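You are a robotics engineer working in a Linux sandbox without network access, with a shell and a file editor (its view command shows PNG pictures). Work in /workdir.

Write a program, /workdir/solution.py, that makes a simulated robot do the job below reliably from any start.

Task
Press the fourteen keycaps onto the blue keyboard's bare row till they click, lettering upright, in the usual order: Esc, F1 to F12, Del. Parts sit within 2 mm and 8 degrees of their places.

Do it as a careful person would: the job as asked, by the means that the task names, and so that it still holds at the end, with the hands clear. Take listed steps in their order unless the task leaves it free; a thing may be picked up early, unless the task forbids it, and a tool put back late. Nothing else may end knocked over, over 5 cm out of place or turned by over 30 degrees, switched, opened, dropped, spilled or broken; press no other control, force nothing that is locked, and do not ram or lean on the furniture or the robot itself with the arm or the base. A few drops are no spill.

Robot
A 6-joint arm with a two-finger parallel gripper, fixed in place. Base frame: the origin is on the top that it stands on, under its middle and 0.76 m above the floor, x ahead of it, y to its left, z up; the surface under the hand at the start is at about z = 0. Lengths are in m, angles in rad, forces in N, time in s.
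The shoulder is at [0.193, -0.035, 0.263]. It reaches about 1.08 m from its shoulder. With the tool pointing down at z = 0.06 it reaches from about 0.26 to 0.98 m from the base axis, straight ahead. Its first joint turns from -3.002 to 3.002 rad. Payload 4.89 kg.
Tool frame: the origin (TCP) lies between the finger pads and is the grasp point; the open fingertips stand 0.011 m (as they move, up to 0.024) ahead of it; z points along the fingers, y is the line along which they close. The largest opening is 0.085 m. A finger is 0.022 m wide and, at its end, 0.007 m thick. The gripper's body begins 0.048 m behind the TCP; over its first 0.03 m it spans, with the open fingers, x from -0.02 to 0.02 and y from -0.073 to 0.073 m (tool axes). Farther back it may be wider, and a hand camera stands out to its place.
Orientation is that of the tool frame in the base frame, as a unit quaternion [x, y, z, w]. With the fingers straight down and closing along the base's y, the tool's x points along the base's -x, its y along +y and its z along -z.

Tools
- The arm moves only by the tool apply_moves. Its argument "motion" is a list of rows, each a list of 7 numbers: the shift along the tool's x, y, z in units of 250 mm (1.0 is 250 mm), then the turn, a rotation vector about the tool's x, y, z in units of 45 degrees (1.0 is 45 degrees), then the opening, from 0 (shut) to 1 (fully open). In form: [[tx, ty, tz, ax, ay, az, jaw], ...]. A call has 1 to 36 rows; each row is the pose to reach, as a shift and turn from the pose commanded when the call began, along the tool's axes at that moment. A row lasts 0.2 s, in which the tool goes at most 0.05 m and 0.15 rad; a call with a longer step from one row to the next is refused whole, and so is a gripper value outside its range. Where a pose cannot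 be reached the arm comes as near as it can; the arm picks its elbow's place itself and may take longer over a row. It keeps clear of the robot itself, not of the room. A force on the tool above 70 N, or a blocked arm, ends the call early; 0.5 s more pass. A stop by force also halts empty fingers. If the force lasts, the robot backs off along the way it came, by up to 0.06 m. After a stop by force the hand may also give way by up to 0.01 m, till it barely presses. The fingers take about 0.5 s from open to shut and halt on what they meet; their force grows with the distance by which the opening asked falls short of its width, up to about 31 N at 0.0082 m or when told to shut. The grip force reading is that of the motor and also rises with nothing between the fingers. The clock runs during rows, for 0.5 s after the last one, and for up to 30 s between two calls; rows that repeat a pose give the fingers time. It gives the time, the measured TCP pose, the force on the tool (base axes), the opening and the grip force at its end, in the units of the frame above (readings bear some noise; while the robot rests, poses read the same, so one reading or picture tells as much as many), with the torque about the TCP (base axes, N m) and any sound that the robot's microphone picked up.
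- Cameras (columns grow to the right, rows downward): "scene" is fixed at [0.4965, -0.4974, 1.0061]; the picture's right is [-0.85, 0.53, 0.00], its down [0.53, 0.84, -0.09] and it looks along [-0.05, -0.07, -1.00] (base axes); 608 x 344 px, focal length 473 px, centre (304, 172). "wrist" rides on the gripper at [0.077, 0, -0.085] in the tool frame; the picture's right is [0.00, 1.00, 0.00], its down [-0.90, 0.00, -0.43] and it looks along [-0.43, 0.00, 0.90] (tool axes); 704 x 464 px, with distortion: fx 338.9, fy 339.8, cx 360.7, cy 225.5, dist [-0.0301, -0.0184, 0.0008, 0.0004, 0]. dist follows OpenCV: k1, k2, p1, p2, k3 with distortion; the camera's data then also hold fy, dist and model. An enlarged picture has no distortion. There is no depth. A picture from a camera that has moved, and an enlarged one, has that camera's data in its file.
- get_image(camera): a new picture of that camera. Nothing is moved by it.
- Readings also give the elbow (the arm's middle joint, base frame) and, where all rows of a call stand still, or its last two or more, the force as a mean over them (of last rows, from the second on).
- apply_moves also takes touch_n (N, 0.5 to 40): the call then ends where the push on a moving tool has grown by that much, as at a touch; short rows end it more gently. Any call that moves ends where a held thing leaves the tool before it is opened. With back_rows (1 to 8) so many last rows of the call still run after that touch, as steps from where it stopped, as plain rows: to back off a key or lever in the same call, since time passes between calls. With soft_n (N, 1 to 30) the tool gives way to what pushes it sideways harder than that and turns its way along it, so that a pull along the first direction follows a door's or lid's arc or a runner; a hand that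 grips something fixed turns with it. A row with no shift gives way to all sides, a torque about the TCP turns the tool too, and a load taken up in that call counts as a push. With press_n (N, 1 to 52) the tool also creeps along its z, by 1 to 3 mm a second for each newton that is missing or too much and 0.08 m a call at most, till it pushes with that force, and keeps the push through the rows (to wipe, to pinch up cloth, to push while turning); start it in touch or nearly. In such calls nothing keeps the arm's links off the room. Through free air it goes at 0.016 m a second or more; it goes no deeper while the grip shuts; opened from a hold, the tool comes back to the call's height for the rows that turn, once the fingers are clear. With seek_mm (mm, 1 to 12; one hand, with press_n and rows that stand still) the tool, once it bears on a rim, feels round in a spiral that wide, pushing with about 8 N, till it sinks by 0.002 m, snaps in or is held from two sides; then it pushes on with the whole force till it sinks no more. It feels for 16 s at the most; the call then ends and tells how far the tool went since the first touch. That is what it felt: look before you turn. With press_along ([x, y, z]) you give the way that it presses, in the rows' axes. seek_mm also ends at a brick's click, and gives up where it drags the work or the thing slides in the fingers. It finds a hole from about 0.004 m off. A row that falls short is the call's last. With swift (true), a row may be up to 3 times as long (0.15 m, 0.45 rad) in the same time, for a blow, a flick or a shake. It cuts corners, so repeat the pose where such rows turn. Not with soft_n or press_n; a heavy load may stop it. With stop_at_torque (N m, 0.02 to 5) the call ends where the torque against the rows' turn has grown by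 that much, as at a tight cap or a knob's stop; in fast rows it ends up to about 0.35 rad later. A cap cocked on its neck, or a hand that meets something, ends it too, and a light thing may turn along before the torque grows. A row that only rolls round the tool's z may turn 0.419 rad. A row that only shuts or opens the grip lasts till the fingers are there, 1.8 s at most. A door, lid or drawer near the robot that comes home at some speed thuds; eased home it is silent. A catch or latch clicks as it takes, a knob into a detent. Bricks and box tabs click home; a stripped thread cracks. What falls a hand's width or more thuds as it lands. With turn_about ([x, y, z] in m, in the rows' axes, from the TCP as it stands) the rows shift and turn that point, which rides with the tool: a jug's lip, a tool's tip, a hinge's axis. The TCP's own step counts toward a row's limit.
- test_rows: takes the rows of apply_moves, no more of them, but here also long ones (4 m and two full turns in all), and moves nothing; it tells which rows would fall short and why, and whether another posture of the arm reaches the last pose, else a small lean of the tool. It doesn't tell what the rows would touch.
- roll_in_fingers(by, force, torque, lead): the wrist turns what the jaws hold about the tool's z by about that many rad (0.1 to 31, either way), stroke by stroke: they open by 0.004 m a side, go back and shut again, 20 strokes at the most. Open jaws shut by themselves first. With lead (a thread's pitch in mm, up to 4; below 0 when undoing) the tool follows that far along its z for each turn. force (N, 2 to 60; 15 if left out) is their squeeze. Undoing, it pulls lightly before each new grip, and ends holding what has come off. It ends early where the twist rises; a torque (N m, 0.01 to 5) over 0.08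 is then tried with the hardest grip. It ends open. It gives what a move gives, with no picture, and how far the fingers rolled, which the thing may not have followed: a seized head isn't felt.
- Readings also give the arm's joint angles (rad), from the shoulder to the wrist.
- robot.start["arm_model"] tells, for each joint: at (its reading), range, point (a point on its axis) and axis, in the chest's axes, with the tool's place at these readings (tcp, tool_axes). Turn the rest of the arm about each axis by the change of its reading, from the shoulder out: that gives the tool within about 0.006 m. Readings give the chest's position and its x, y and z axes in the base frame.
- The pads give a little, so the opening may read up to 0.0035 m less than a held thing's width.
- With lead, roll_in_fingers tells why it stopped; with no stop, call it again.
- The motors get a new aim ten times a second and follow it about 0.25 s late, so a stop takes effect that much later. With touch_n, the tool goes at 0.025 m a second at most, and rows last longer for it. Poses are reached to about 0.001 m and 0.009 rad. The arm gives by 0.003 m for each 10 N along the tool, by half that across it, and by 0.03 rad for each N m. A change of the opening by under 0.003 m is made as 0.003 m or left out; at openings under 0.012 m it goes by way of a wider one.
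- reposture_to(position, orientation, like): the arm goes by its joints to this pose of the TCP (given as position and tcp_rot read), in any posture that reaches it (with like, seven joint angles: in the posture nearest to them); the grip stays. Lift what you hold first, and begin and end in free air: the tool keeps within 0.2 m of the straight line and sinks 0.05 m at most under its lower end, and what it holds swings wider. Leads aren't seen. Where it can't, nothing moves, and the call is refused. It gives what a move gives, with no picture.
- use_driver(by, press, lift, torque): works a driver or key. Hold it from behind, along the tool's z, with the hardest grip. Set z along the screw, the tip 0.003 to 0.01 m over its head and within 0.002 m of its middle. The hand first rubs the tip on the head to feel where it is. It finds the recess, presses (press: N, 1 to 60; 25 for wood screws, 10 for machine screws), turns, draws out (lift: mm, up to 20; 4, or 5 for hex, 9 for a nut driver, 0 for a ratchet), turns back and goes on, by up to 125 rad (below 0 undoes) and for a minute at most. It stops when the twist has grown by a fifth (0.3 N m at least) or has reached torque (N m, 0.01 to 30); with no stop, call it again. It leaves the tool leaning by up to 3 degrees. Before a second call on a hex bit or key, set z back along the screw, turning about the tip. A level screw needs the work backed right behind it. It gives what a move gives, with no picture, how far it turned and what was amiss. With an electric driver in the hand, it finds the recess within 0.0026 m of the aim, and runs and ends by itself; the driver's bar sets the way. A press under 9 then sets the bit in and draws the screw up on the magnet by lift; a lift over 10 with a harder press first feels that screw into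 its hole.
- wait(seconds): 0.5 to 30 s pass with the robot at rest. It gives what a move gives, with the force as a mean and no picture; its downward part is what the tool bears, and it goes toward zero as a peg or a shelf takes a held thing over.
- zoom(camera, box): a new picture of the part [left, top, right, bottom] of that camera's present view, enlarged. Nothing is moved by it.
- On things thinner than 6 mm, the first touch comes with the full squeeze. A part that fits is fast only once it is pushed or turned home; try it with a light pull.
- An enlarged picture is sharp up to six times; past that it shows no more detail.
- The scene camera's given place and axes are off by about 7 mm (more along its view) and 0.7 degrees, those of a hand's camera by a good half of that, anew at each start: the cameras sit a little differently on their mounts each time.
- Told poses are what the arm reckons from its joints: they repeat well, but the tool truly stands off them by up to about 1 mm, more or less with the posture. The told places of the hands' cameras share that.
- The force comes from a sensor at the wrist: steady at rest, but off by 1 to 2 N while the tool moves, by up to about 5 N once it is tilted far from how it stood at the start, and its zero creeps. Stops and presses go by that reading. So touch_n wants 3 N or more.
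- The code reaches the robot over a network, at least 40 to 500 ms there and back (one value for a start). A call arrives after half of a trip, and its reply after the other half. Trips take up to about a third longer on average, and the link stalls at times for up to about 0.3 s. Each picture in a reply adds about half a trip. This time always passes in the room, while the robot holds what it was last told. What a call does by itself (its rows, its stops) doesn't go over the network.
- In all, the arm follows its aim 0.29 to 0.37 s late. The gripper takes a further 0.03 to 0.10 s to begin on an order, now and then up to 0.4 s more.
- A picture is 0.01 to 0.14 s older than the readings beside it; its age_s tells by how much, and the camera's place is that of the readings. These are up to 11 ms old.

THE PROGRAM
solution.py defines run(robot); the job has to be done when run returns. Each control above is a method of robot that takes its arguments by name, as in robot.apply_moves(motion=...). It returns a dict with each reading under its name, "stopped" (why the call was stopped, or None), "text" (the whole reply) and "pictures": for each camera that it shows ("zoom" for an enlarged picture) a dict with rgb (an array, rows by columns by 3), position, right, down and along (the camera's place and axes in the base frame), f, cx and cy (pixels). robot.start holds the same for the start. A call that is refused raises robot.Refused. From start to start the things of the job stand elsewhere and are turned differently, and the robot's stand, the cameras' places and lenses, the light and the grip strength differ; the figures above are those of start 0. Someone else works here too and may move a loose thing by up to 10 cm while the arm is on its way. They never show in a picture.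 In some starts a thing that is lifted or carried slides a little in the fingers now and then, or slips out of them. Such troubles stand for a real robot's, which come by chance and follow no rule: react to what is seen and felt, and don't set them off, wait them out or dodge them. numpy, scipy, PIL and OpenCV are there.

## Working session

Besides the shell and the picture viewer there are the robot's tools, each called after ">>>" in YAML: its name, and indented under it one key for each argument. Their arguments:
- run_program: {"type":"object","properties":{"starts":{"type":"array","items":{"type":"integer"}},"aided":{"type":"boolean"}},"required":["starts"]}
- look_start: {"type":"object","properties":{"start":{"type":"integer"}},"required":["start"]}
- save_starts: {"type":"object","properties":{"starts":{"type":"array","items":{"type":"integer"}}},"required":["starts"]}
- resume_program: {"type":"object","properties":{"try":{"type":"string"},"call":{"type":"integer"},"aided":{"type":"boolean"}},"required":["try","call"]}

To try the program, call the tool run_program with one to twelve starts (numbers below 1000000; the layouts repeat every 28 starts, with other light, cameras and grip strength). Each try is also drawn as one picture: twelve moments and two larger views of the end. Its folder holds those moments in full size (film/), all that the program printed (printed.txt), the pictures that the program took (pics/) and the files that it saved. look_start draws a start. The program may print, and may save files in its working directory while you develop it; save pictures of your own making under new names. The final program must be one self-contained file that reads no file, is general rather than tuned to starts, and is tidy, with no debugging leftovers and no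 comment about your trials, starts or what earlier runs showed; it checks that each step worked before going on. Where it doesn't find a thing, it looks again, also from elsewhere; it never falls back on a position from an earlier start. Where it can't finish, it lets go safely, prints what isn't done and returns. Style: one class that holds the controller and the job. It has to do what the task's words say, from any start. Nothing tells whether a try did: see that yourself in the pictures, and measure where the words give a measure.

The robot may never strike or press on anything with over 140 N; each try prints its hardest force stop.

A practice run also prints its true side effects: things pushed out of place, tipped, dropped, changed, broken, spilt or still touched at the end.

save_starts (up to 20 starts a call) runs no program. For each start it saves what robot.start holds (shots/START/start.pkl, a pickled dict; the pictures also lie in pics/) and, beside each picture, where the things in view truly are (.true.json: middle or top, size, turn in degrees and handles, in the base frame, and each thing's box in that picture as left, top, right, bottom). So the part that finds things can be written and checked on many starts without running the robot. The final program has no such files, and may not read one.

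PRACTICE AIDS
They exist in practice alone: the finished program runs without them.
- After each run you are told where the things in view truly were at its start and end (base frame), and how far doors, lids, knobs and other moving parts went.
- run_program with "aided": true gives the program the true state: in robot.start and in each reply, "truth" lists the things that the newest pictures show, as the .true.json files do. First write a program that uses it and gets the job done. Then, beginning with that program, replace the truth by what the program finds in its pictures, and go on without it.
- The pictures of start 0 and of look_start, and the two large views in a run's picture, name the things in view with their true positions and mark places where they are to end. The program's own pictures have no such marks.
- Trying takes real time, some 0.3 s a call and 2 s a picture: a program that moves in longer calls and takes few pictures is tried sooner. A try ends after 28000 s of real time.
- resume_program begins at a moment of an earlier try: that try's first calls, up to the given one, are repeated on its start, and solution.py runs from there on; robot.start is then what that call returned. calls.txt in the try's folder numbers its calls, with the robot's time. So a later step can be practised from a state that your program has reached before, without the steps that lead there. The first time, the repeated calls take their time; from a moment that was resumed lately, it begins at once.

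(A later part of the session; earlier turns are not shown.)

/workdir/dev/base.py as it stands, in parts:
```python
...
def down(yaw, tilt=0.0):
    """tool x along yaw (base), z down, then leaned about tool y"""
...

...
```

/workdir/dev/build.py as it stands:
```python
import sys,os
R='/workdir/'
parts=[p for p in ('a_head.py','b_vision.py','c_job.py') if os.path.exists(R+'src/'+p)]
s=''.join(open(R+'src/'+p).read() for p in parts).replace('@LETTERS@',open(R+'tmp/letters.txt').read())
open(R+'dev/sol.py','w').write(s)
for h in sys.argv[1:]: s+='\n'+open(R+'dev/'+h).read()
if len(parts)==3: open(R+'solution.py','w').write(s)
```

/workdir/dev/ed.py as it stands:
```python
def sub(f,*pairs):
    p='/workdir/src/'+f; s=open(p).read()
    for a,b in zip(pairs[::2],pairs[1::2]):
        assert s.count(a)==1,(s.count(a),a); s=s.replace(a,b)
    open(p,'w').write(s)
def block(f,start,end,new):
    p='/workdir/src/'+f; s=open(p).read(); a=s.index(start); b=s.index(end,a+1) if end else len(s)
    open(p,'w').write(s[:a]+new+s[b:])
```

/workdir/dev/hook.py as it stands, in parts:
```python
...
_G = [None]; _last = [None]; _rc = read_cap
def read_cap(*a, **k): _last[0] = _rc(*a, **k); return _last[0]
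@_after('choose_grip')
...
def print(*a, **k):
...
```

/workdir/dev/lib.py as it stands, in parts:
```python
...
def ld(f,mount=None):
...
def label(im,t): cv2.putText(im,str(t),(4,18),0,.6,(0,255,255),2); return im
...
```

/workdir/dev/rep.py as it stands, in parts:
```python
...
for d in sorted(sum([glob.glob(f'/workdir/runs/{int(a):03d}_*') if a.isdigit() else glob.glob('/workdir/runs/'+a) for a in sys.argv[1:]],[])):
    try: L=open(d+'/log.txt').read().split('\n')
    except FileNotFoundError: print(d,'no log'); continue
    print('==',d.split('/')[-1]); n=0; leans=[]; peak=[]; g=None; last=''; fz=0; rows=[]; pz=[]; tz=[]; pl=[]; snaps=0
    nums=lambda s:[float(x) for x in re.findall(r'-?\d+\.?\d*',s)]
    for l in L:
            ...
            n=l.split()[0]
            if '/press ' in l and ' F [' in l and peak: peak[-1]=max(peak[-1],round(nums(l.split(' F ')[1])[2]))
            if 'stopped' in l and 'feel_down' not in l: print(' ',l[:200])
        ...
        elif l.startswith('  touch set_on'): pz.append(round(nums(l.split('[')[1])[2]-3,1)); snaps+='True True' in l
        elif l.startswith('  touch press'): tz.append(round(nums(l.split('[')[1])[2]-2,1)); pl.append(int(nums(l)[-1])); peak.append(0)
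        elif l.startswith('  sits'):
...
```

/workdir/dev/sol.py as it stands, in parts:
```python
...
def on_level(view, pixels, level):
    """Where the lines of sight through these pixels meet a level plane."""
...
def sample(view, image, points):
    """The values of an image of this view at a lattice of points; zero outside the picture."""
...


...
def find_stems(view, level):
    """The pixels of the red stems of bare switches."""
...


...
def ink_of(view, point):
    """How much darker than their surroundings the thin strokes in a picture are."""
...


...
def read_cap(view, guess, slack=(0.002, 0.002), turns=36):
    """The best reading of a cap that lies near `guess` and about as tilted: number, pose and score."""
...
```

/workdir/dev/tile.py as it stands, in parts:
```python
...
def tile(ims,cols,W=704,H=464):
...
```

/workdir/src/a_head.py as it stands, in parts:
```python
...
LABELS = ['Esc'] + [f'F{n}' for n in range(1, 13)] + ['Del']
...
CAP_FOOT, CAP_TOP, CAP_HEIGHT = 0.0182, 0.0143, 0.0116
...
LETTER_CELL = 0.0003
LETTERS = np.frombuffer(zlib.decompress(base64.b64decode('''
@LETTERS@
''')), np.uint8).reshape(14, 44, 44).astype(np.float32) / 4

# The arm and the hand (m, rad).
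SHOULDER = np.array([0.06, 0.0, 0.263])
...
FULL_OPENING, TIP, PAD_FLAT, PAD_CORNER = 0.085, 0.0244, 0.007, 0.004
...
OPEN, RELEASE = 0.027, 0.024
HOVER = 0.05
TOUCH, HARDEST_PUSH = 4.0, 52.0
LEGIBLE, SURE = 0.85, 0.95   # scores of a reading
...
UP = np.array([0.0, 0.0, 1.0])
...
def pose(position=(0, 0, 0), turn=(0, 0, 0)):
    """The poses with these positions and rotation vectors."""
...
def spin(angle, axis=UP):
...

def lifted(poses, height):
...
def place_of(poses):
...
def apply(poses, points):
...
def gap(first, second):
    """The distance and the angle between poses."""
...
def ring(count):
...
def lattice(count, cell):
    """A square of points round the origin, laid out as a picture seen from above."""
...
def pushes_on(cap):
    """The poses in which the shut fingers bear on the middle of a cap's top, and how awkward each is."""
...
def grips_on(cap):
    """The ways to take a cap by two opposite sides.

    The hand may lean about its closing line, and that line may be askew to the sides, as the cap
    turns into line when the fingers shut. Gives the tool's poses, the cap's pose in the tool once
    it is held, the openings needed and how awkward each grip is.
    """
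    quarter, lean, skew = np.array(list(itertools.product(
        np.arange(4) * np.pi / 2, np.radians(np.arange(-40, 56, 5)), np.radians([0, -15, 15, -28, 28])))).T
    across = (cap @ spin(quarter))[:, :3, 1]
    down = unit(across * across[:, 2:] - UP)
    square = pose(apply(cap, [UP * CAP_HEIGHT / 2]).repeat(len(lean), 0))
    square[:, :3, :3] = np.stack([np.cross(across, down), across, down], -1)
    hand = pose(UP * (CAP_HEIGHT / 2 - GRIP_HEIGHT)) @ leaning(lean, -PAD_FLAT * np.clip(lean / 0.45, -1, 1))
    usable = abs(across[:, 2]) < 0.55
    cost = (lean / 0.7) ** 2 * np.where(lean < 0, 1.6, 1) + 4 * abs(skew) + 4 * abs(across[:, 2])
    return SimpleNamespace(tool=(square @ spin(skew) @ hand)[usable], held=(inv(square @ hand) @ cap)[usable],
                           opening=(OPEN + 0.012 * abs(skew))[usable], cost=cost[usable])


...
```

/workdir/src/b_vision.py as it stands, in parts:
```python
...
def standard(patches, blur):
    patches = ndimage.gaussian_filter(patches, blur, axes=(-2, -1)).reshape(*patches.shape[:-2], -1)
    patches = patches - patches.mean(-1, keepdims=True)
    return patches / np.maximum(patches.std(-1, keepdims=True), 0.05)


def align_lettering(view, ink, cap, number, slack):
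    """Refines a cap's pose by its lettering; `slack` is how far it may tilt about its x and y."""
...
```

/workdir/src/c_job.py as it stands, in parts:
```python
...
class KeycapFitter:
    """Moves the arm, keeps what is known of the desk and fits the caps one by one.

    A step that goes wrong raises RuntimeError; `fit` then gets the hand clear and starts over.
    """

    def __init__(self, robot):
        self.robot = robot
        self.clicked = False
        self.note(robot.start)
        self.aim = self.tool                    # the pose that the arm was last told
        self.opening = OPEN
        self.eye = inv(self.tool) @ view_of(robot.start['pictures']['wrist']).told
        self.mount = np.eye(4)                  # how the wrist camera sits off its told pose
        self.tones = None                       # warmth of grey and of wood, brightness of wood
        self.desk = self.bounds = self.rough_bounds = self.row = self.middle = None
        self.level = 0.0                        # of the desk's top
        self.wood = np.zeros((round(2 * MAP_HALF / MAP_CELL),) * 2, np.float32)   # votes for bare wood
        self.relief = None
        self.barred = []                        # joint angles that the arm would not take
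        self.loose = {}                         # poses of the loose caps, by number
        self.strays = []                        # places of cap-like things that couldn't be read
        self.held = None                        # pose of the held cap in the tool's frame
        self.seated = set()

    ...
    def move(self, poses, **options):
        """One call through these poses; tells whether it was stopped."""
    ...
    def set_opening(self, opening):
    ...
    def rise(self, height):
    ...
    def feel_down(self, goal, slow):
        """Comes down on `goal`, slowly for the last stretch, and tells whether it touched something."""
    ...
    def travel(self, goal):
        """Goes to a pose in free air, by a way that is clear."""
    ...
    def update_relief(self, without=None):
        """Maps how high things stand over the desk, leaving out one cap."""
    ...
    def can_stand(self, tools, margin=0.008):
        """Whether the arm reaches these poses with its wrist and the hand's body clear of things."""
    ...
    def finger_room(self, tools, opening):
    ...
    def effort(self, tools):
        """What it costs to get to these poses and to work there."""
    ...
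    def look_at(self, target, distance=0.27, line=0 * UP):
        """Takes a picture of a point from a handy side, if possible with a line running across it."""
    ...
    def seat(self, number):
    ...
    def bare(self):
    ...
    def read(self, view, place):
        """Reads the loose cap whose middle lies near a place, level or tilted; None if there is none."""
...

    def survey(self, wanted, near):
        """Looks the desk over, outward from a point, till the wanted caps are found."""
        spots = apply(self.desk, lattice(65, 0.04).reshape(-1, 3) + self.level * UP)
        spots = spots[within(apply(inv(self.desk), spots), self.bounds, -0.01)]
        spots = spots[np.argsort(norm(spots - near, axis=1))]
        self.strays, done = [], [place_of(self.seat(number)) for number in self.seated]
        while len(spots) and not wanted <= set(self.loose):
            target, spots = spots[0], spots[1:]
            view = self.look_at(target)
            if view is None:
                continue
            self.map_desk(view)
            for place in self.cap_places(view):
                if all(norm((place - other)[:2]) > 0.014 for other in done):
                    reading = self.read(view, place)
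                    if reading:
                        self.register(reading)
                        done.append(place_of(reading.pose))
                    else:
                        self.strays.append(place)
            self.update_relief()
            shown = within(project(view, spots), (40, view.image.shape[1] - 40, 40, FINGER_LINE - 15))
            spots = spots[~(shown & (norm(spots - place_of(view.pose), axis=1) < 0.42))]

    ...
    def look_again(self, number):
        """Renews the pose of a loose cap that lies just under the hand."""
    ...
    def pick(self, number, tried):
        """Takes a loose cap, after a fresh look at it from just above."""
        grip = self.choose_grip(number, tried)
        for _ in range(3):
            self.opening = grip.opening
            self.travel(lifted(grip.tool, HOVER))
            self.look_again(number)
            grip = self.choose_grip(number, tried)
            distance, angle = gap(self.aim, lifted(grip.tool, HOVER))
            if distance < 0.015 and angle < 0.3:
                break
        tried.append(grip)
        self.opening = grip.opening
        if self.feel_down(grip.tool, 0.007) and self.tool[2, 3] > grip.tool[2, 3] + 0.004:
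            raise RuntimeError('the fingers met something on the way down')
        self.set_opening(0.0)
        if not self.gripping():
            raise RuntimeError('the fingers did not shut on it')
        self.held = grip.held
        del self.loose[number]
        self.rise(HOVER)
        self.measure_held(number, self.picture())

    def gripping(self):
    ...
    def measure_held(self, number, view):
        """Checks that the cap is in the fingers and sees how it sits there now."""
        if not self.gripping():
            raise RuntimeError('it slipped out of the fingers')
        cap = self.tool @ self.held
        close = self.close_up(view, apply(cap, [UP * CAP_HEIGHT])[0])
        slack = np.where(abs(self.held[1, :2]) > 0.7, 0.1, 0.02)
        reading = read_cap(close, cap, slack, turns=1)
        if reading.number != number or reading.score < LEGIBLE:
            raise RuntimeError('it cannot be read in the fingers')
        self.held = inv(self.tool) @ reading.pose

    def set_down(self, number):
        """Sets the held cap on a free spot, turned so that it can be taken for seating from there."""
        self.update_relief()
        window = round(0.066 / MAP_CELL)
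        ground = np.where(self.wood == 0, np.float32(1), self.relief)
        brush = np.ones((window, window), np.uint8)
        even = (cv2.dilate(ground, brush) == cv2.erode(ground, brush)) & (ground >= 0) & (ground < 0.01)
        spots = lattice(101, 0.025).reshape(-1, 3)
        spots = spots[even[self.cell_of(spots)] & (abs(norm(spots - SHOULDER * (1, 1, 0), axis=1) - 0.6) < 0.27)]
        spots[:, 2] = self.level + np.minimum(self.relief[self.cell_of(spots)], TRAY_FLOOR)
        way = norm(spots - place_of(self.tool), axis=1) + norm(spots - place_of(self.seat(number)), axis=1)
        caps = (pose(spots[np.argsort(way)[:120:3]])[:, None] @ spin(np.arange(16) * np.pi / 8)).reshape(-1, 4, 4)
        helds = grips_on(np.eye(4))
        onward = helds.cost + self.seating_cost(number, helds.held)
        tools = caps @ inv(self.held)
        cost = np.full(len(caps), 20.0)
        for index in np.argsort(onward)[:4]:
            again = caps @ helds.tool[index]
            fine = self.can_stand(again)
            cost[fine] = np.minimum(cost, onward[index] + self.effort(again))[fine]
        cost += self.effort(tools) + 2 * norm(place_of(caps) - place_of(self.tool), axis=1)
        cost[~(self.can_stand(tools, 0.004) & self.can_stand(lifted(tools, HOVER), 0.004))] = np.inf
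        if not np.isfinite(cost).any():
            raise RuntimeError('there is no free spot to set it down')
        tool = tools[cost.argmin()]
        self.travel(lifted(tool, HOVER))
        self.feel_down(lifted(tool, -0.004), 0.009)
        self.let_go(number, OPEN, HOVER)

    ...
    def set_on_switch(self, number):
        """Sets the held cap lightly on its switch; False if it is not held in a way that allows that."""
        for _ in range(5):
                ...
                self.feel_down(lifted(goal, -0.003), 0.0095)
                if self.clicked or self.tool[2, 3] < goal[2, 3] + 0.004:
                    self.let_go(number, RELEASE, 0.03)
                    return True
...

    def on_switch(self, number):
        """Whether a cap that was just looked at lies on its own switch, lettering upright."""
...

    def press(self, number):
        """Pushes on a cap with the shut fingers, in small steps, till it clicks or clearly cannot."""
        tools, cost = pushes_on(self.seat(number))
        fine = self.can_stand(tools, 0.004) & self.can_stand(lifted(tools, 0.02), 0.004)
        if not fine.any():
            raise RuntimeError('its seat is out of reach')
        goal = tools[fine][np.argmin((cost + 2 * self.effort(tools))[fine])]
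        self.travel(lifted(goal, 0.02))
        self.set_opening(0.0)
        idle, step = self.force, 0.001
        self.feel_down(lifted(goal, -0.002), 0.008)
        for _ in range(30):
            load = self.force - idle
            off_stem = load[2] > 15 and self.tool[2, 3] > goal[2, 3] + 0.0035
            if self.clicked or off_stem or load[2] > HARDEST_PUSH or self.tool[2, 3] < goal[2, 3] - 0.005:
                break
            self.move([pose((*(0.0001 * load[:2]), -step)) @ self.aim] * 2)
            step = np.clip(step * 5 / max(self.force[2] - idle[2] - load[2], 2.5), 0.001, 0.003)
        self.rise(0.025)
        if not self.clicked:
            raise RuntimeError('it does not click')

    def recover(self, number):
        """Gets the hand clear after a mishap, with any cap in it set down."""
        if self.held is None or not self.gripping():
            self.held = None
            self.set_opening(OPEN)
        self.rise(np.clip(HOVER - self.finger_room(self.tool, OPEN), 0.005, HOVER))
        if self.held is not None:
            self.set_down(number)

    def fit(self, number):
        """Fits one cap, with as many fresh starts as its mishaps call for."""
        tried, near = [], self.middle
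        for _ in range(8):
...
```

View /workdir/tmp/a.png

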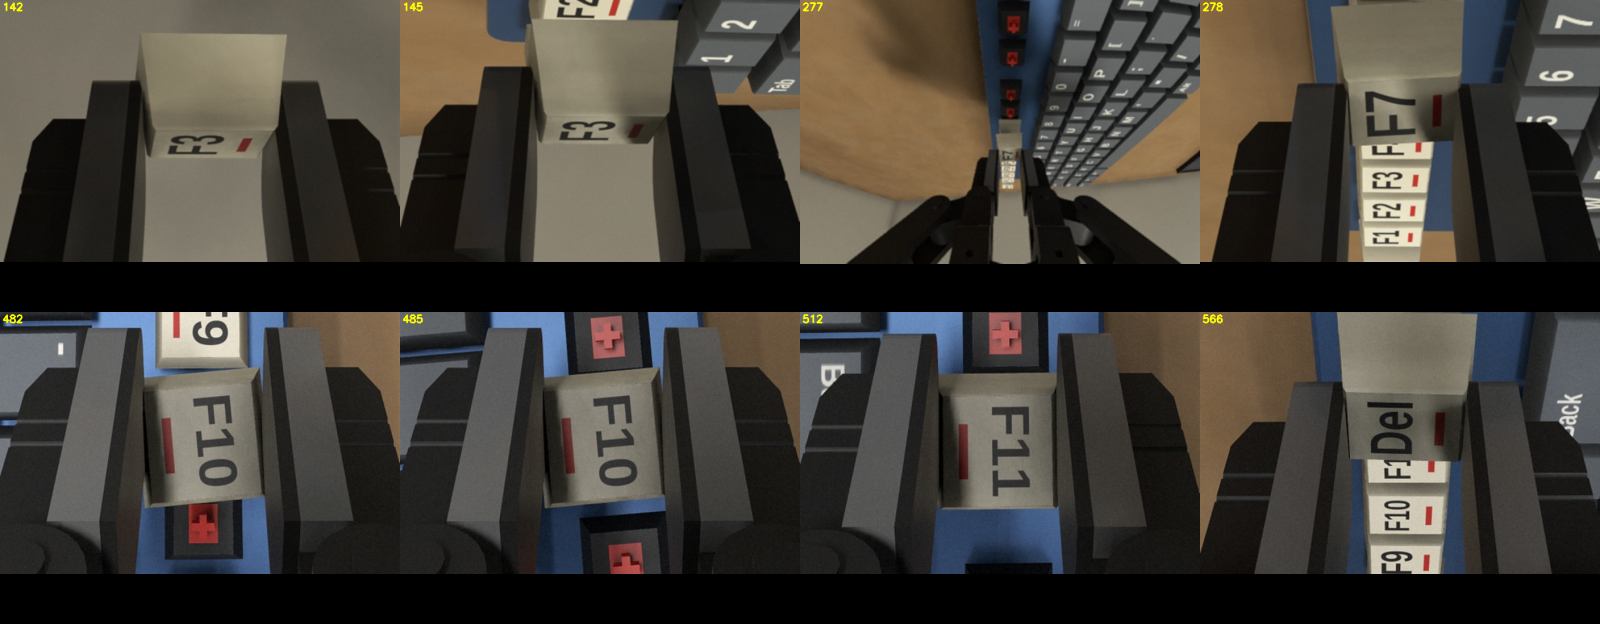

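```bash
cd /workdir/dev; cat > t12.py <<'E'
from lib import *
ims=[]
for s,c,n in (('019_start4',482,10),('019_start4',485,10),('019_start4',512,11),('017_start3',351,11),('017_start4',417,10),('019_start12',278,7)):
    v=ld(glob.glob(f'/workdir/runs/{s}/v{c:04d}_*')[0]); cap=v.d['tool']@v.d['held']
    r=read_cap(v,cap,np.array([.02,.1]),turns=1); ink=ink_of(v,place_of(cap))
    g=apply(r.pose,lattice(64,LETTER_CELL)+UP*CAP_HEIGHT)
    a=sample(v,v.image,g)[...,::-1].astype(np.uint8); b=sample(v,ink,g); t=np.pad(LETTERS[r.number],10)
    f=lambda x:cv2.resize(x,(256,256),interpolation=cv2.INTER_NEAREST)
    ims+=[label(f(a),f'{LABELS[r.number]} {r.score:.2f}'),f(np.dstack([t*255,b*300,b*300]).clip(0,255).astype(np.uint8))]
cv2.imwrite('/workdir/tmp/a.png',tile(ims,6,256,256))
E
python3 t12.py
```

```text
(no output)
```

View /workdir/tmp/a.png

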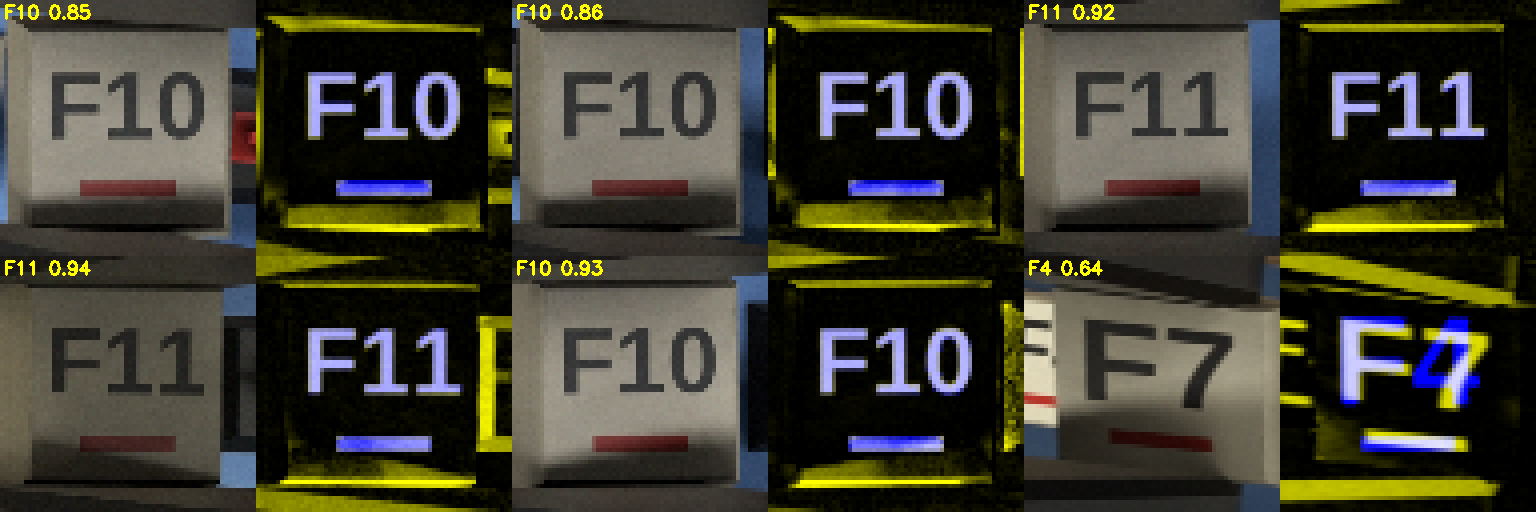

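```bash
cd /workdir/dev; cat > e1.py <<'E'
from ed import *
sub('a_head.py',"""np.uint8).reshape(14, 44, 44).astype(np.float32) / 4
""","""np.uint8).reshape(14, 44, 44).astype(np.float32) / 4
INKED = ndimage.binary_dilation(LETTERS.any(0), iterations=2)
""",'np.arange(-40, 56, 5)','np.arange(-10, 56, 5)',
'''    cost = (lean / 0.7) ** 2 * np.where(lean < 0, 1.6, 1) + 4 * abs(skew) + 4 * abs(across[:, 2])''',
'''    cost = ((lean - 0.15) / 0.6) ** 2 + 3.5 * (skew != 0) + 4 * abs(skew) + 4 * abs(across[:, 2])''')
sub('b_vision.py','''    patches = ndimage.gaussian_filter(patches, blur, axes=(-2, -1)).reshape(*patches.shape[:-2], -1)
''','''    patches = ndimage.gaussian_filter(patches * INKED, blur, axes=(-2, -1)).reshape(*patches.shape[:-2], -1)
''')
block('b_vision.py','def read_cap',None,'''def read_cap(view, guess, slack=(0.002, 0.002), turns=np.arange(36) * np.pi / 18, numbers=range(len(LABELS))):
    """The best reading of a cap that lies near `guess` and about as tilted: number, pose and score."""
    def coarse(patch):
        return cv2.GaussianBlur(cv2.resize(patch, None, fx=0.5, fy=0.5, interpolation=cv2.INTER_AREA), (0, 0), 0.7)

    ink = ink_of(view, place_of(guess))
    small = {number: coarse(LETTERS[number])[1:-1] for number in numbers}
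    grid = lattice(112, LETTER_CELL) + UP * CAP_HEIGHT
    peaks = []
    for frame in guess @ spin(turns):
        patch = coarse(sample(view, ink, apply(frame, grid)))
        patch[::2, ::2] += 0.05
        for number, letters in small.items():
            _, score, _, (column, line) = cv2.minMaxLoc(cv2.matchTemplate(patch, letters, cv2.TM_CCOEFF_NORMED))
            peaks.append((score, number, frame, 2 * LETTER_CELL * np.array([column - 17, 18 - line, 0])))
    _, number, frame, offset = max(peaks, key=lambda peak: peak[0])
    readings = [align_lettering(view, ink, frame @ pose(offset), number, slack)]
    seen = standard(sample(view, ink, apply(readings[0].pose, lattice(44, LETTER_CELL) + UP * CAP_HEIGHT)), 0.8)
    for rival in np.argsort(standard(LETTERS, 0.8) @ seen)[-4:]:
        if rival != number and rival in numbers:
            readings.append(align_lettering(view, ink, frame @ pose(offset), rival, slack))
    return max(readings, key=lambda reading: reading.score)


''')
sub('c_job.py','''        reading = read_cap(close, cap, slack, turns=1)
        if reading.number != number or reading.score < LEGIBLE:
''','''        reading = read_cap(close, cap, slack, np.linspace(-0.24, 0.24, 5), [number])
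        if reading.score < LEGIBLE:
''','goal[2, 3] + 0.004:\n                    self.let_go','goal[2, 3] + 0.0035:\n                    self.let_go')
block('c_job.py','    def press','    def recover','''    def press(self, number):
        """Presses a cap that lies on its switch with the shut fingers, till it clicks."""
        tools, cost = pushes_on(self.seat(number))
        cost += 2 * self.effort(tools)
        cost[~(self.can_stand(tools, 0.004) & self.can_stand(lifted(tools, 0.02), 0.004))] = np.inf
        for _ in range(2):
            goal = tools[cost.argmin()]
            if np.isinf(cost.min()):
                raise RuntimeError('its seat is out of reach')
            self.travel(lifted(goal, 0.02))
            self.set_opening(0.0)
            self.push(goal)
            self.rise(0.025)
            if self.clicked:
                return
            cost += gap(goal, tools)[1] < 0.8
        raise RuntimeError('it does not click')

    def push(self, goal):
        """Pushes down harder step by step. The fingertips keep their spot, as they would tip the cap
        and jam it, but under a hard push they rock it a little."""
        idle, step = self.force, 0.001
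        self.feel_down(lifted(goal, -0.002), 0.008)
        spot = apply(self.tool, [UP * TIP])[0]
        for rocking in np.tile(0.0007 * ring(5), (5, 1)):
            load, height = self.force - idle, self.tool[2, 3] - goal[2, 3]
            if self.clicked or height < -0.005 or (height > 0.0035 and load[2] > 15):
                return
            shift = 0.7 * (spot - apply(self.tool, [UP * TIP])[0]) + 0.0001 * load + rocking * (load[2] > 30)
            shift[2] = -step * np.clip((HARDEST_PUSH - load[2]) / 5, -1, 1)
            self.move([pose(shift) @ self.aim] * 2)
            step = np.clip(step * 5 / max(self.force[2] - idle[2] - load[2], 2.5), 0.0008, 0.003)

''')
sub('a_head.py','TOUCH, HARDEST_PUSH = 4.0, 52.0','TOUCH, HARDEST_PUSH = 4.0, 50.0')
s=open('rep.py').read().replace("'/press '","'/push '").replace("touch press","touch push"); open('rep.py','w').write(s)
E
python3 e1.py; python3 build.py hook.py; cat > t12.py <<'E'
from lib import *
import re
out=[]
for d in sorted(glob.glob('/workdir/runs/01[679]_*')):
    L=open(d+'/log.txt').read().split('\n')
    for a,b in zip(L,L[1:]):
        if 'measure_held/close_up' in a and b.startswith('  held'):
            c=int(a.split()[0][1:]); n=LABELS.index(b.split()[1]); v=ld(f'{d}/v{c:04d}_zoom.pkl'); cap=v.d['tool']@v.d['held']
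            lean=np.degrees(np.arcsin(v.d['tool'][2,0]))
            if lean<-12: continue
            r=read_cap(v,cap,np.where(abs(v.d['held'][1,:2])>.7,.1,.02),np.linspace(-.24,.24,5),[n])
            T=min((pose([*t['centre'][:2],t['centre'][2]-CAP_HEIGHT/2])@spin(np.radians(t['yaw'])) for t in v.d['truth'] if t['name']=='keycap'),key=lambda T:gap(T,r.pose)[0])
            old=[float(x) for x in re.findall(r'-?\d+\.?\d*',b.split('ERR')[1])][:3]
            out.append([float(b.split()[2]),r.score,*(place_of(r.pose)-place_of(T))*1e3,*old,lean])
o=np.array(out); np.set_printoptions(precision=3); print(len(o)); print(np.quantile(o,[0,.02,.1,.5,.9,1],axis=0)); print(o.std(0))
E
python3 t12.py
```

```text
214
[[  0.85    0.946  -2.517  -2.874  -3.89   -2.65   -3.12   -3.57  -10.108]
 [  0.941   0.973  -1.837  -1.158  -2.806  -1.929  -1.457  -2.537  -9.871]
 [  0.985   0.991  -1.06   -0.83   -2.005  -1.08   -0.778  -1.919  -1.068]
 [  0.995   0.996  -0.07    0.058  -0.552  -0.09    0.09   -0.53    9.997]
 [  0.997   0.997   0.724   0.966   0.688   0.697   0.951   0.825  39.842]
 [  0.998   0.998   1.557   1.96    2.12    1.44    1.96    2.02   55.158]]
[ 0.017  0.006  0.732  0.707  1.072  0.714  0.715  1.029 16.994]
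```

```bash
cd /workdir/dev; cat > e1.py <<'E'
from ed import *
block('c_job.py','    def recover',None,'''    def fit(self, number, tried):
        """One go at fitting a cap."""
        self.survey({number})
        if number not in self.loose:
            raise RuntimeError('it was not found')
        self.pick(number, tried)
        while not self.set_on_switch(number):
            self.set_down(number)
            if len(tried) > 10:
                raise RuntimeError('no grip on it suits its seat')
            self.pick(number, tried)
        self.look_again(number)
        if not self.on_switch(number):
            raise RuntimeError('it did not stay on its switch')
        if not self.clicked:
            self.press(number)
        self.seated.add(number)
        del self.loose[number]
        self.update_relief()

    # ------------------------------------------------------------------ the whole job

    def get_clear(self):
        """Gets the hand clear after a mishap, with any cap in it set down."""
        if self.held is None or not self.gripping():
            self.held = None
            self.set_opening(max(self.opening, RELEASE))
        self.rise(np.clip(HOVER - self.finger_room(self.tool, OPEN), 0.005, HOVER))
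        if self.held is not None:
            self.set_down(self.carried)

    def persist(self, name, tries, step, *arguments):
        """Does a step, starting over after each mishap, and tells whether it got done."""
        for _ in range(tries):
            try:
                if self.troubled:
                    self.get_clear()
                self.troubled = False
                step(*arguments)
                return True
            except (RuntimeError, self.robot.Refused) as trouble:
                print(f'{name}: {trouble}')
                self.troubled = True
        return False

    def check_row(self):
        """Takes caps off the list of fitted ones where a stem shows bare after all."""
        view = self.look_at(place_of(self.row), 0.26, self.row[:3, 0])
        if view is None:
            raise RuntimeError('it cannot be seen')
        level = self.row[2, 3]
        stems = on_level(view, find_stems(view, level), level)
        for number in list(self.seated):
            if (norm(stems - place_of(self.seat(number)), axis=1) < 0.004).any():
                self.seated.remove(number)

    def withdraw(self):
        """Leaves the hand empty, open and clear of the work."""
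        if self.held is not None:
            self.feel_down(lifted(self.tool, self.level - self.tool[2, 3]), 0.07)
            self.held = None
        self.set_opening(OPEN)
        self.rise(np.clip(self.level + 0.13 - self.tool[2, 3], 0.002, 0.1))

    def run(self):
        if self.persist('Desk', 2, self.find_work) and self.persist('Keyboard', 3, self.calibrate):
            self.persist('Caps', 3, self.survey, set(self.bare()))
            for _ in range(2):
                for number in self.bare():
                    self.persist(LABELS[number], 6, self.fit, number, [])
                self.persist('Row', 2, self.check_row)
                if not self.bare():
                    break
        self.withdraw()
        missing = [LABELS[number] for number in self.bare()]
        print('Not fitted: ' + ', '.join(missing) if missing else 'All fourteen caps clicked into place.')


def run(robot):
    KeycapFitter(robot).run()
''')
sub('c_job.py','''        self.held = None                        # pose of the held cap in the tool's frame
''','''        self.held = self.carried = None         # pose of the held cap in the tool's frame, and its number
        self.troubled = False                   # whether the last step went wrong
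''','''        self.held = grip.held
''','''        self.held, self.carried = grip.held, number
''','''    def survey(self, wanted, near):
        """Looks the desk over, outward from a point, till the wanted caps are found."""
''','''    def survey(self, wanted):
        """Looks the desk over, outward from the hand, till the wanted caps are found."""
''','norm(spots - near, axis=1)','norm(spots - place_of(self.tool), axis=1)',
"`fit` then gets the hand clear and starts over","`persist` then gets the hand clear and starts over")
E
python3 e1.py; python3 build.py hook.py
```

```text
(no output)
```

>>> run_program:
  starts: [13,18,17,26,11,7]
  aided: true

```text
start 13: the program ran to its end; ended at 1119 s after 644 calls; force stops 0; side effects: none; picture: runs/020_start13/film.png
truly, at the start (base frame, m): blue keyboard middle [0.329, -0.072, 0.017], turned 91.0 degrees; keycap middle [0.605, 0.177, 0.006], turned 167.0 degrees; keycap middle [0.508, 0.051, 0.01], turned 127.0 degrees; keycap middle [0.534, -0.182, 0.01], turned 177.0 degrees; keycap middle [0.609, -0.014, 0.006], turned -41.0 degrees; keycap middle [0.612, 0.094, 0.006], turned 85.0 degrees; keycap middle [0.502, -0.033, 0.006], turned 166.0 degrees; keycap middle [0.616, -0.115, 0.006], turned -146.0 degrees; keycap middle [0.319, -0.303, 0.006], turned -113.0 degrees; keycap middle [0.548, -0.078, 0.01], turned -73.0 degrees; keycap middle [0.612, -0.073, 0.006], turned 81.0 degrees; keycap middle [0.614, -0.188, 0.006], turned 71.0 degrees; keycap middle [0.352, 0.138, 0.006], turned -75.0 degrees; keycap middle [0.361, -0.276, 0.006], turned -19.0 degrees; keycap middle [0.474, 0.21, 0.006], turned 173.0 degrees; cracked phone middle [0.312, 0.325, 0.024], turned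 174.0 degrees
truly, at the end (base frame, m): blue keyboard middle [0.329, -0.072, 0.017], turned 91.0 degrees; keycap middle [0.278, -0.217, 0.03], turned 92.0 degrees; keycap middle [0.278, -0.188, 0.03], turned 91.0 degrees; keycap middle [0.277, -0.169, 0.03], turned 92.0 degrees; keycap middle [0.277, -0.15, 0.03], turned 91.0 degrees; keycap middle [0.276, -0.131, 0.03], turned 91.0 degrees; keycap middle [0.276, -0.102, 0.03], turned 91.0 degrees; keycap middle [0.275, -0.083, 0.03], turned 91.0 degrees; keycap middle [0.275, -0.064, 0.03], turned 91.0 degrees; keycap middle [0.274, -0.045, 0.03], turned 91.0 degrees; keycap middle [0.273, -0.017, 0.03], turned 91.0 degrees; keycap middle [0.273, 0.002, 0.03], turned 91.0 degrees; keycap middle [0.273, 0.021, 0.03], turned 91.0 degrees; keycap middle [0.272, 0.041, 0.03], turned 92.0 degrees; keycap middle [0.271, 0.069, 0.03], turned 91.0 degrees; drying tray middle [0.508, -0.152, 0.004], turned 90.0 degrees
Caps: the arm does not get to its goal
Caps: the arm does not get to its goal
Caps: a move was stopped
Esc: the arm does not get to its goal
Esc: the arm does not get to its goal
Esc: the arm does not get to its goal
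F7: the fingers did not shut on it
F7: it does not lie where it was thought to
All fourteen caps clicked into place.
calls 644 time 1118.9 cpu 33

start 18: the program crashed; ended at 696 s after 447 calls; force stops 0; side effects: kb f10 is still touched; picture: runs/020_start18/film.png
truly, at the start (base frame, m): blue keyboard middle [0.335, -0.021, 0.017], turned 93.0 degrees; keycap middle [0.385, 0.19, 0.006], turned 115.0 degrees; keycap middle [0.524, -0.101, 0.01], turned 162.0 degrees; keycap middle [0.615, -0.248, 0.006], turned 43.0 degrees; keycap middle [0.576, -0.028, 0.006], turned 175.0 degrees; keycap middle [0.611, -0.063, 0.006], turned 53.0 degrees; keycap middle [0.554, 0.024, 0.01], turned 131.0 degrees; keycap middle [0.516, 0.022, 0.01], turned 85.0 degrees; keycap middle [0.525, 0.096, 0.01], turned -132.0 degrees; keycap middle [0.607, 0.182, 0.006], turned 178.0 degrees; keycap middle [0.316, -0.247, 0.006], turned 94.0 degrees; keycap middle [0.501, -0.314, 0.006], turned 167.0 degrees; keycap middle [0.603, 0.061, 0.006], turned 3.0 degrees; keycap middle [0.612, 0.125, 0.006], turned 30.0 degrees; keycap middle [0.606, -0.14, 0.006], turned -63.0 degrees; drying tray middle [0.508, -0.152, 0.004], turned 90.0 degrees
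truly, at the end (base frame, m): blue keyboard middle [0.335, -0.021, 0.017], turned 93.0 degrees; keycap middle [0.289, -0.166, 0.03], turned 94.0 degrees; keycap middle [0.287, -0.138, 0.03], turned 93.0 degrees; keycap middle [0.286, -0.119, 0.03], turned 93.0 degrees; keycap middle [0.285, -0.1, 0.03], turned 93.0 degrees; keycap middle [0.284, -0.081, 0.03], turned 92.0 degrees; keycap middle [0.282, -0.052, 0.03], turned 93.0 degrees; keycap middle [0.281, -0.033, 0.03], turned 93.0 degrees; keycap middle [0.28, -0.014, 0.03], turned 93.0 degrees; keycap middle [0.279, 0.005, 0.03], turned 93.0 degrees; keycap middle [0.277, 0.033, 0.03], turned 93.0 degrees; keycap middle [0.275, 0.071, 0.326], turned 94.0 degrees; keycap middle [0.603, 0.061, 0.006], turned 3.0 degrees; keycap middle [0.612, 0.125, 0.006], turned 30.0 degrees; keycap middle [0.606, -0.14, 0.006], turned -63.0 degrees; cracked phone middle [0.312, 0.325, 0.024], turned 174.0 degrees
re is no free spot to set it down
Row: there is no free spot to set it down
Row: there is no free spot to set it down
F10: there is no free spot to set it down
F10: there is no free spot to set it down
F10: there is no free spot to set it down
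F10: there is no free spot to set it down
F10: there is no free spot to set it down
F10: there is no free spot to set it down
F11: there is no free spot to set it down
F11: there is no free spot to set it down
F11: there is no free spot to set it down
F11: there is no free spot to set it down
F11: there is no free spot to set it down
F11: there is no free spot to set it down
F12: there is no free spot to set it down
F12: there is no free spot to set it down
F12: there is no free spot to set it down
F12: there is no free spot to set it down
F12: there is no free spot to set it down
F12: there is no free spot to set it down
Del: there is no free spot to set it down
Del: there is no free spot to set it down
Del: there is no free spot to set it down
Del: there is no free spot to set it down
Del: there is no free spot to set it down
Del: there is no free spot to set it down
Row: there is no free spot to set it down
Row: there is no free spot to set it down
calls 446 time 695.4 cpu 23
Traceback (most recent call last):
  File "solution.py", line 1177, in run
    try: j.run()
         ~~~~~^^
  File "solution.py", line 1100, in run
    self.withdraw()
    ~~~~~~~~~~~~~^^
  File "solution.py", line 1086, in withdraw
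    self.feel_down(lifted(self.tool, self.level - self.tool[2, 3]), 0.07)
    ~~~~~~~~~~~~~~^^^^^^^^^^^^^^^^^^^^^^^^^^^^^^^^^^^^^^^^^^^^^^^^^^^^^^^
  File "solution.py", line 1142, in wrap
    r = old(s, *a, **k); f(s, r, *a, **k); return r
  File "solution.py", line 526, in feel_down
    return self.move(poses, touch_n=TOUCH)
           ~~~~~~~~~^^^^^^^^^^^^^^^^^^^^^^
  File "solution.py", line 498, in move
    reply = self.robot.apply_moves(motion=rows.tolist(), **options)
  File "solution.py", line 1119, in call
    rep = getattr(s._r, name)(**k); s.n += 1
Refused: the rows must be a list of 1 to 36 entries

start 17: the program ran to its end; ended at 1834 s after 1100 calls; force stops 0; side effects: none; picture: runs/020_start17/film.png
truly, at the start (base frame, m): blue keyboard middle [0.479, -0.76, -0.003], turned -56.0 degrees; keycap middle [0.556, -0.37, -0.014], turned -2.0 degrees; keycap middle [0.651, -0.532, -0.014], turned -120.0 degrees; keycap middle [0.512, -0.354, -0.014], turned -71.0 degrees; keycap middle [0.476, -0.497, -0.01], turned 94.0 degrees; keycap middle [0.506, -0.532, -0.01], turned -178.0 degrees; keycap middle [0.58, -0.424, -0.014], turned 125.0 degrees; keycap middle [0.632, -0.475, -0.014], turned 99.0 degrees; keycap middle [0.816, -0.661, -0.014], turned -105.0 degrees; keycap middle [0.385, -0.448, -0.014], turned 50.0 degrees; keycap middle [0.659, -0.604, -0.01], turned -101.0 degrees; keycap middle [0.703, -0.547, -0.014], turned 79.0 degrees; keycap middle [0.681, -0.498, -0.014], turned -67.0 degrees; keycap middle [0.795, -0.628, -0.014], turned 138.0 degrees; keycap middle [0.576, -0.502, -0.01], turned -122.0 degrees; drying tray middle [0.506, -0.495, -0.016], turned 135.0 degrees
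truly, at the end (base frame, m): blue keyboard middle [0.479, -0.76, -0.003], turned -56.0 degrees; keycap middle [0.443, -0.612, 0.01], turned -56.0 degrees; keycap middle [0.459, -0.636, 0.01], turned -55.0 degrees; keycap middle [0.47, -0.651, 0.01], turned -56.0 degrees; keycap middle [0.481, -0.667, 0.01], turned -56.0 degrees; keycap middle [0.492, -0.683, 0.01], turned -56.0 degrees; keycap middle [0.508, -0.706, 0.01], turned -55.0 degrees; keycap middle [0.518, -0.722, 0.01], turned -55.0 degrees; keycap middle [0.529, -0.738, 0.01], turned -56.0 degrees; keycap middle [0.54, -0.753, 0.01], turned -57.0 degrees; keycap middle [0.556, -0.777, 0.01], turned -56.0 degrees; keycap middle [0.567, -0.793, 0.01], turned -55.0 degrees; keycap middle [0.578, -0.808, 0.01], turned -56.0 degrees; keycap middle [0.588, -0.824, 0.01], turned -56.0 degrees; keycap middle [0.475, -0.451, -0.01], turned -91.0 degrees; drying tray middle [0.682, -0.681, -0.016], turned 132.0 degrees
F12: no grip on it suits its seat
Del: no grip on it suits its seat
Del: no grip on it suits its seat
Del: no grip on it suits its seat
Del: no grip on it suits its seat
Del: no grip on it suits its seat
Del: no grip on it suits its seat
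Del: no grip on it suits its seat
Del: no grip on it suits its seat
Del: no grip on it suits its seat
Del: no grip on it suits its seat
Del: no grip on it suits its seat
Del: no grip on it suits its seat
Not fitted: Del
calls 1100 time 1833.5 cpu 39

start 26: the program ran to its end; ended at 890 s after 578 calls; force stops 0; side effects: none; picture: runs/020_start26/film.png
truly, at the start (base frame, m): blue keyboard middle [0.761, 0.411, -0.003], turned -138.0 degrees; keycap middle [0.462, 0.496, -0.01], turned -111.0 degrees; keycap middle [0.605, 0.586, -0.01], turned -160.0 degrees; keycap middle [0.534, 0.508, -0.01], turned -40.0 degrees; keycap middle [0.592, 0.632, -0.01], turned 45.0 degrees; keycap middle [0.575, 0.744, -0.014], turned 48.0 degrees; keycap middle [0.369, 0.518, -0.014], turned -72.0 degrees; keycap middle [0.833, 0.639, -0.014], turned -143.0 degrees; keycap middle [0.561, 0.427, -0.014], turned 106.0 degrees; keycap middle [0.429, 0.572, -0.014], turned 39.0 degrees; keycap middle [0.535, 0.303, -0.014], turned -69.0 degrees; keycap middle [0.688, 0.549, -0.014], turned 40.0 degrees; keycap middle [0.623, 0.482, -0.014], turned 14.0 degrees; keycap middle [0.765, 0.586, -0.014], turned -84.0 degrees; keycap middle [0.545, 0.606, -0.01], turned 163.0 degrees; bath lid middle [0.422, -0.153, 0.134], turned to -0.0 degrees (shut 0.0, open 105.0)
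truly, at the end (base frame, m): blue keyboard middle [0.761, 0.411, -0.003], turned -138.0 degrees; keycap middle [0.904, 0.465, 0.01], turned -139.0 degrees; keycap middle [0.882, 0.446, 0.01], turned -138.0 degrees; keycap middle [0.868, 0.433, 0.01], turned -139.0 degrees; keycap middle [0.854, 0.421, 0.01], turned -139.0 degrees; keycap middle [0.84, 0.408, 0.01], turned -137.0 degrees; keycap middle [0.818, 0.389, 0.01], turned -139.0 degrees; keycap middle [0.804, 0.376, 0.01], turned -140.0 degrees; keycap middle [0.79, 0.364, 0.01], turned -138.0 degrees; keycap middle [0.776, 0.351, 0.01], turned -138.0 degrees; keycap middle [0.754, 0.332, 0.01], turned -138.0 degrees; keycap middle [0.74, 0.319, 0.01], turned -139.0 degrees; keycap middle [0.726, 0.307, 0.01], turned -138.0 degrees; keycap middle [0.712, 0.294, 0.01], turned -138.0 degrees; keycap middle [0.69, 0.275, 0.01], turned -138.0 degrees; drying tray middle [0.632, 0.644, -0.016], turned -135.0 degrees
truly, parts that move: bath lid turns from 0 (shut) to 105 (open) degrees: -0 at the start, -0 to -0 on the way, -0 at the end
F1: it did not stay on its switch
F1: it does not lie where it was thought to
F1: it does not lie where it was thought to
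F1: it does not lie where it was thought to
F1: it does not lie where it was thought to
F1: it does not lie where it was thought to
F1: it was not found
All fourteen caps clicked into place.
calls 578 time 889.9 cpu 40

start 11: the program ran to its end; ended at 740 s after 488 calls; force stops 0; side effects: none; picture: runs/020_start11/film.png
truly, at the start (base frame, m): blue keyboard middle [0.777, -0.223, -0.003], turned 169.0 degrees; keycap middle [0.683, 0.107, -0.014], turned -76.0 degrees; keycap middle [0.965, -0.015, -0.01], turned -95.0 degrees; keycap middle [0.84, 0.106, -0.014], turned 125.0 degrees; keycap middle [0.735, -0.026, -0.01], turned -77.0 degrees; keycap middle [0.762, 0.118, -0.014], turned -9.0 degrees; keycap middle [0.673, 0.024, -0.01], turned 168.0 degrees; keycap middle [1.099, -0.011, -0.014], turned 5.0 degrees; keycap middle [1.079, -0.193, -0.014], turned -34.0 degrees; keycap middle [0.93, -0.03, -0.01], turned -113.0 degrees; keycap middle [0.909, 0.111, -0.014], turned 68.0 degrees; keycap middle [0.825, -0.032, -0.014], turned -88.0 degrees; keycap middle [0.618, 0.113, -0.014], turned -18.0 degrees; keycap middle [1.103, 0.047, -0.014], turned 124.0 degrees; keycap middle [0.674, -0.011, -0.01], turned 58.0 degrees; drying tray middle [0.708, 0.008, -0.016], turned 180.0 degrees
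truly, at the end (base frame, m): blue keyboard middle [0.777, -0.223, -0.003], turned 169.0 degrees; keycap middle [0.907, -0.303, 0.01], turned 173.0 degrees; keycap middle [0.879, -0.298, 0.01], turned 169.0 degrees; keycap middle [0.86, -0.294, 0.01], turned 169.0 degrees; keycap middle [0.842, -0.291, 0.01], turned 169.0 degrees; keycap middle [0.823, -0.287, 0.01], turned 169.0 degrees; keycap middle [0.795, -0.282, 0.01], turned 169.0 degrees; keycap middle [0.776, -0.278, 0.01], turned 169.0 degrees; keycap middle [0.758, -0.275, 0.01], turned 169.0 degrees; keycap middle [0.739, -0.271, 0.01], turned 169.0 degrees; keycap middle [0.711, -0.266, 0.01], turned 169.0 degrees; keycap middle [0.692, -0.262, 0.01], turned 169.0 degrees; keycap middle [0.673, -0.258, 0.01], turned 169.0 degrees; keycap middle [0.655, -0.255, 0.01], turned 170.0 degrees; keycap middle [0.627, -0.249, 0.01], turned 169.0 degrees; cracked phone middle [0.475, -0.188, 0.004], turned -96.0 degrees
All fourteen caps clicked into place.
calls 488 time 740.3 cpu 19

start 7: the program ran to its end; ended at 668 s after 467 calls; force stops 0; side effects: none; picture: runs/020_start7/film.png
truly, at the start (base frame, m): blue keyboard middle [0.803, -0.194, -0.003], turned 3.0 degrees; keycap middle [0.535, 0.111, -0.014], turned 67.0 degrees; keycap middle [0.989, 0.064, -0.014], turned 176.0 degrees; keycap middle [0.998, -0.084, -0.014], turned 92.0 degrees; keycap middle [0.65, -0.003, -0.01], turned -149.0 degrees; keycap middle [0.7, 0.115, -0.014], turned -117.0 degrees; keycap middle [0.771, 0.02, -0.01], turned -155.0 degrees; keycap middle [0.868, 0.11, -0.014], turned -128.0 degrees; keycap middle [0.926, 0.106, -0.014], turned 73.0 degrees; keycap middle [0.75, 0.12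, -0.014], turned -133.0 degrees; keycap middle [0.549, -0.172, -0.014], turned 3.0 degrees; keycap middle [1.008, -0.019, -0.014], turned 168.0 degrees; keycap middle [0.837, 0.042, -0.01], turned 4.0 degrees; keycap middle [0.592, 0.133, -0.014], turned -131.0 degrees; keycap middle [0.638, 0.119, -0.014], turned 158.0 degrees
truly, at the end (base frame, m): blue keyboard middle [0.803, -0.194, -0.003], turned 3.0 degrees; keycap middle [0.658, -0.147, 0.01], turned 3.0 degrees; keycap middle [0.686, -0.146, 0.01], turned 3.0 degrees; keycap middle [0.705, -0.145, 0.01], turned 3.0 degrees; keycap middle [0.724, -0.144, 0.01], turned 3.0 degrees; keycap middle [0.743, -0.143, 0.01], turned 3.0 degrees; keycap middle [0.772, -0.141, 0.01], turned 0.0 degrees; keycap middle [0.791, -0.14, 0.01], turned 2.0 degrees; keycap middle [0.81, -0.139, 0.01], turned 3.0 degrees; keycap middle [0.829, -0.138, 0.01], turned 3.0 degrees; keycap middle [0.857, -0.137, 0.01], turned 3.0 degrees; keycap middle [0.876, -0.136, 0.01], turned 3.0 degrees; keycap middle [0.895, -0.135, 0.01], turned 4.0 degrees; keycap middle [0.914, -0.134, 0.01], turned 3.0 degrees; keycap middle [0.943, -0.132, 0.01], turned 3.0 degrees; drying tray middle [0.852, 0.008, -0.016], turned 180.0 degrees
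All fourteen caps clicked into place.
calls 467 time 668.5 cpu 18
```

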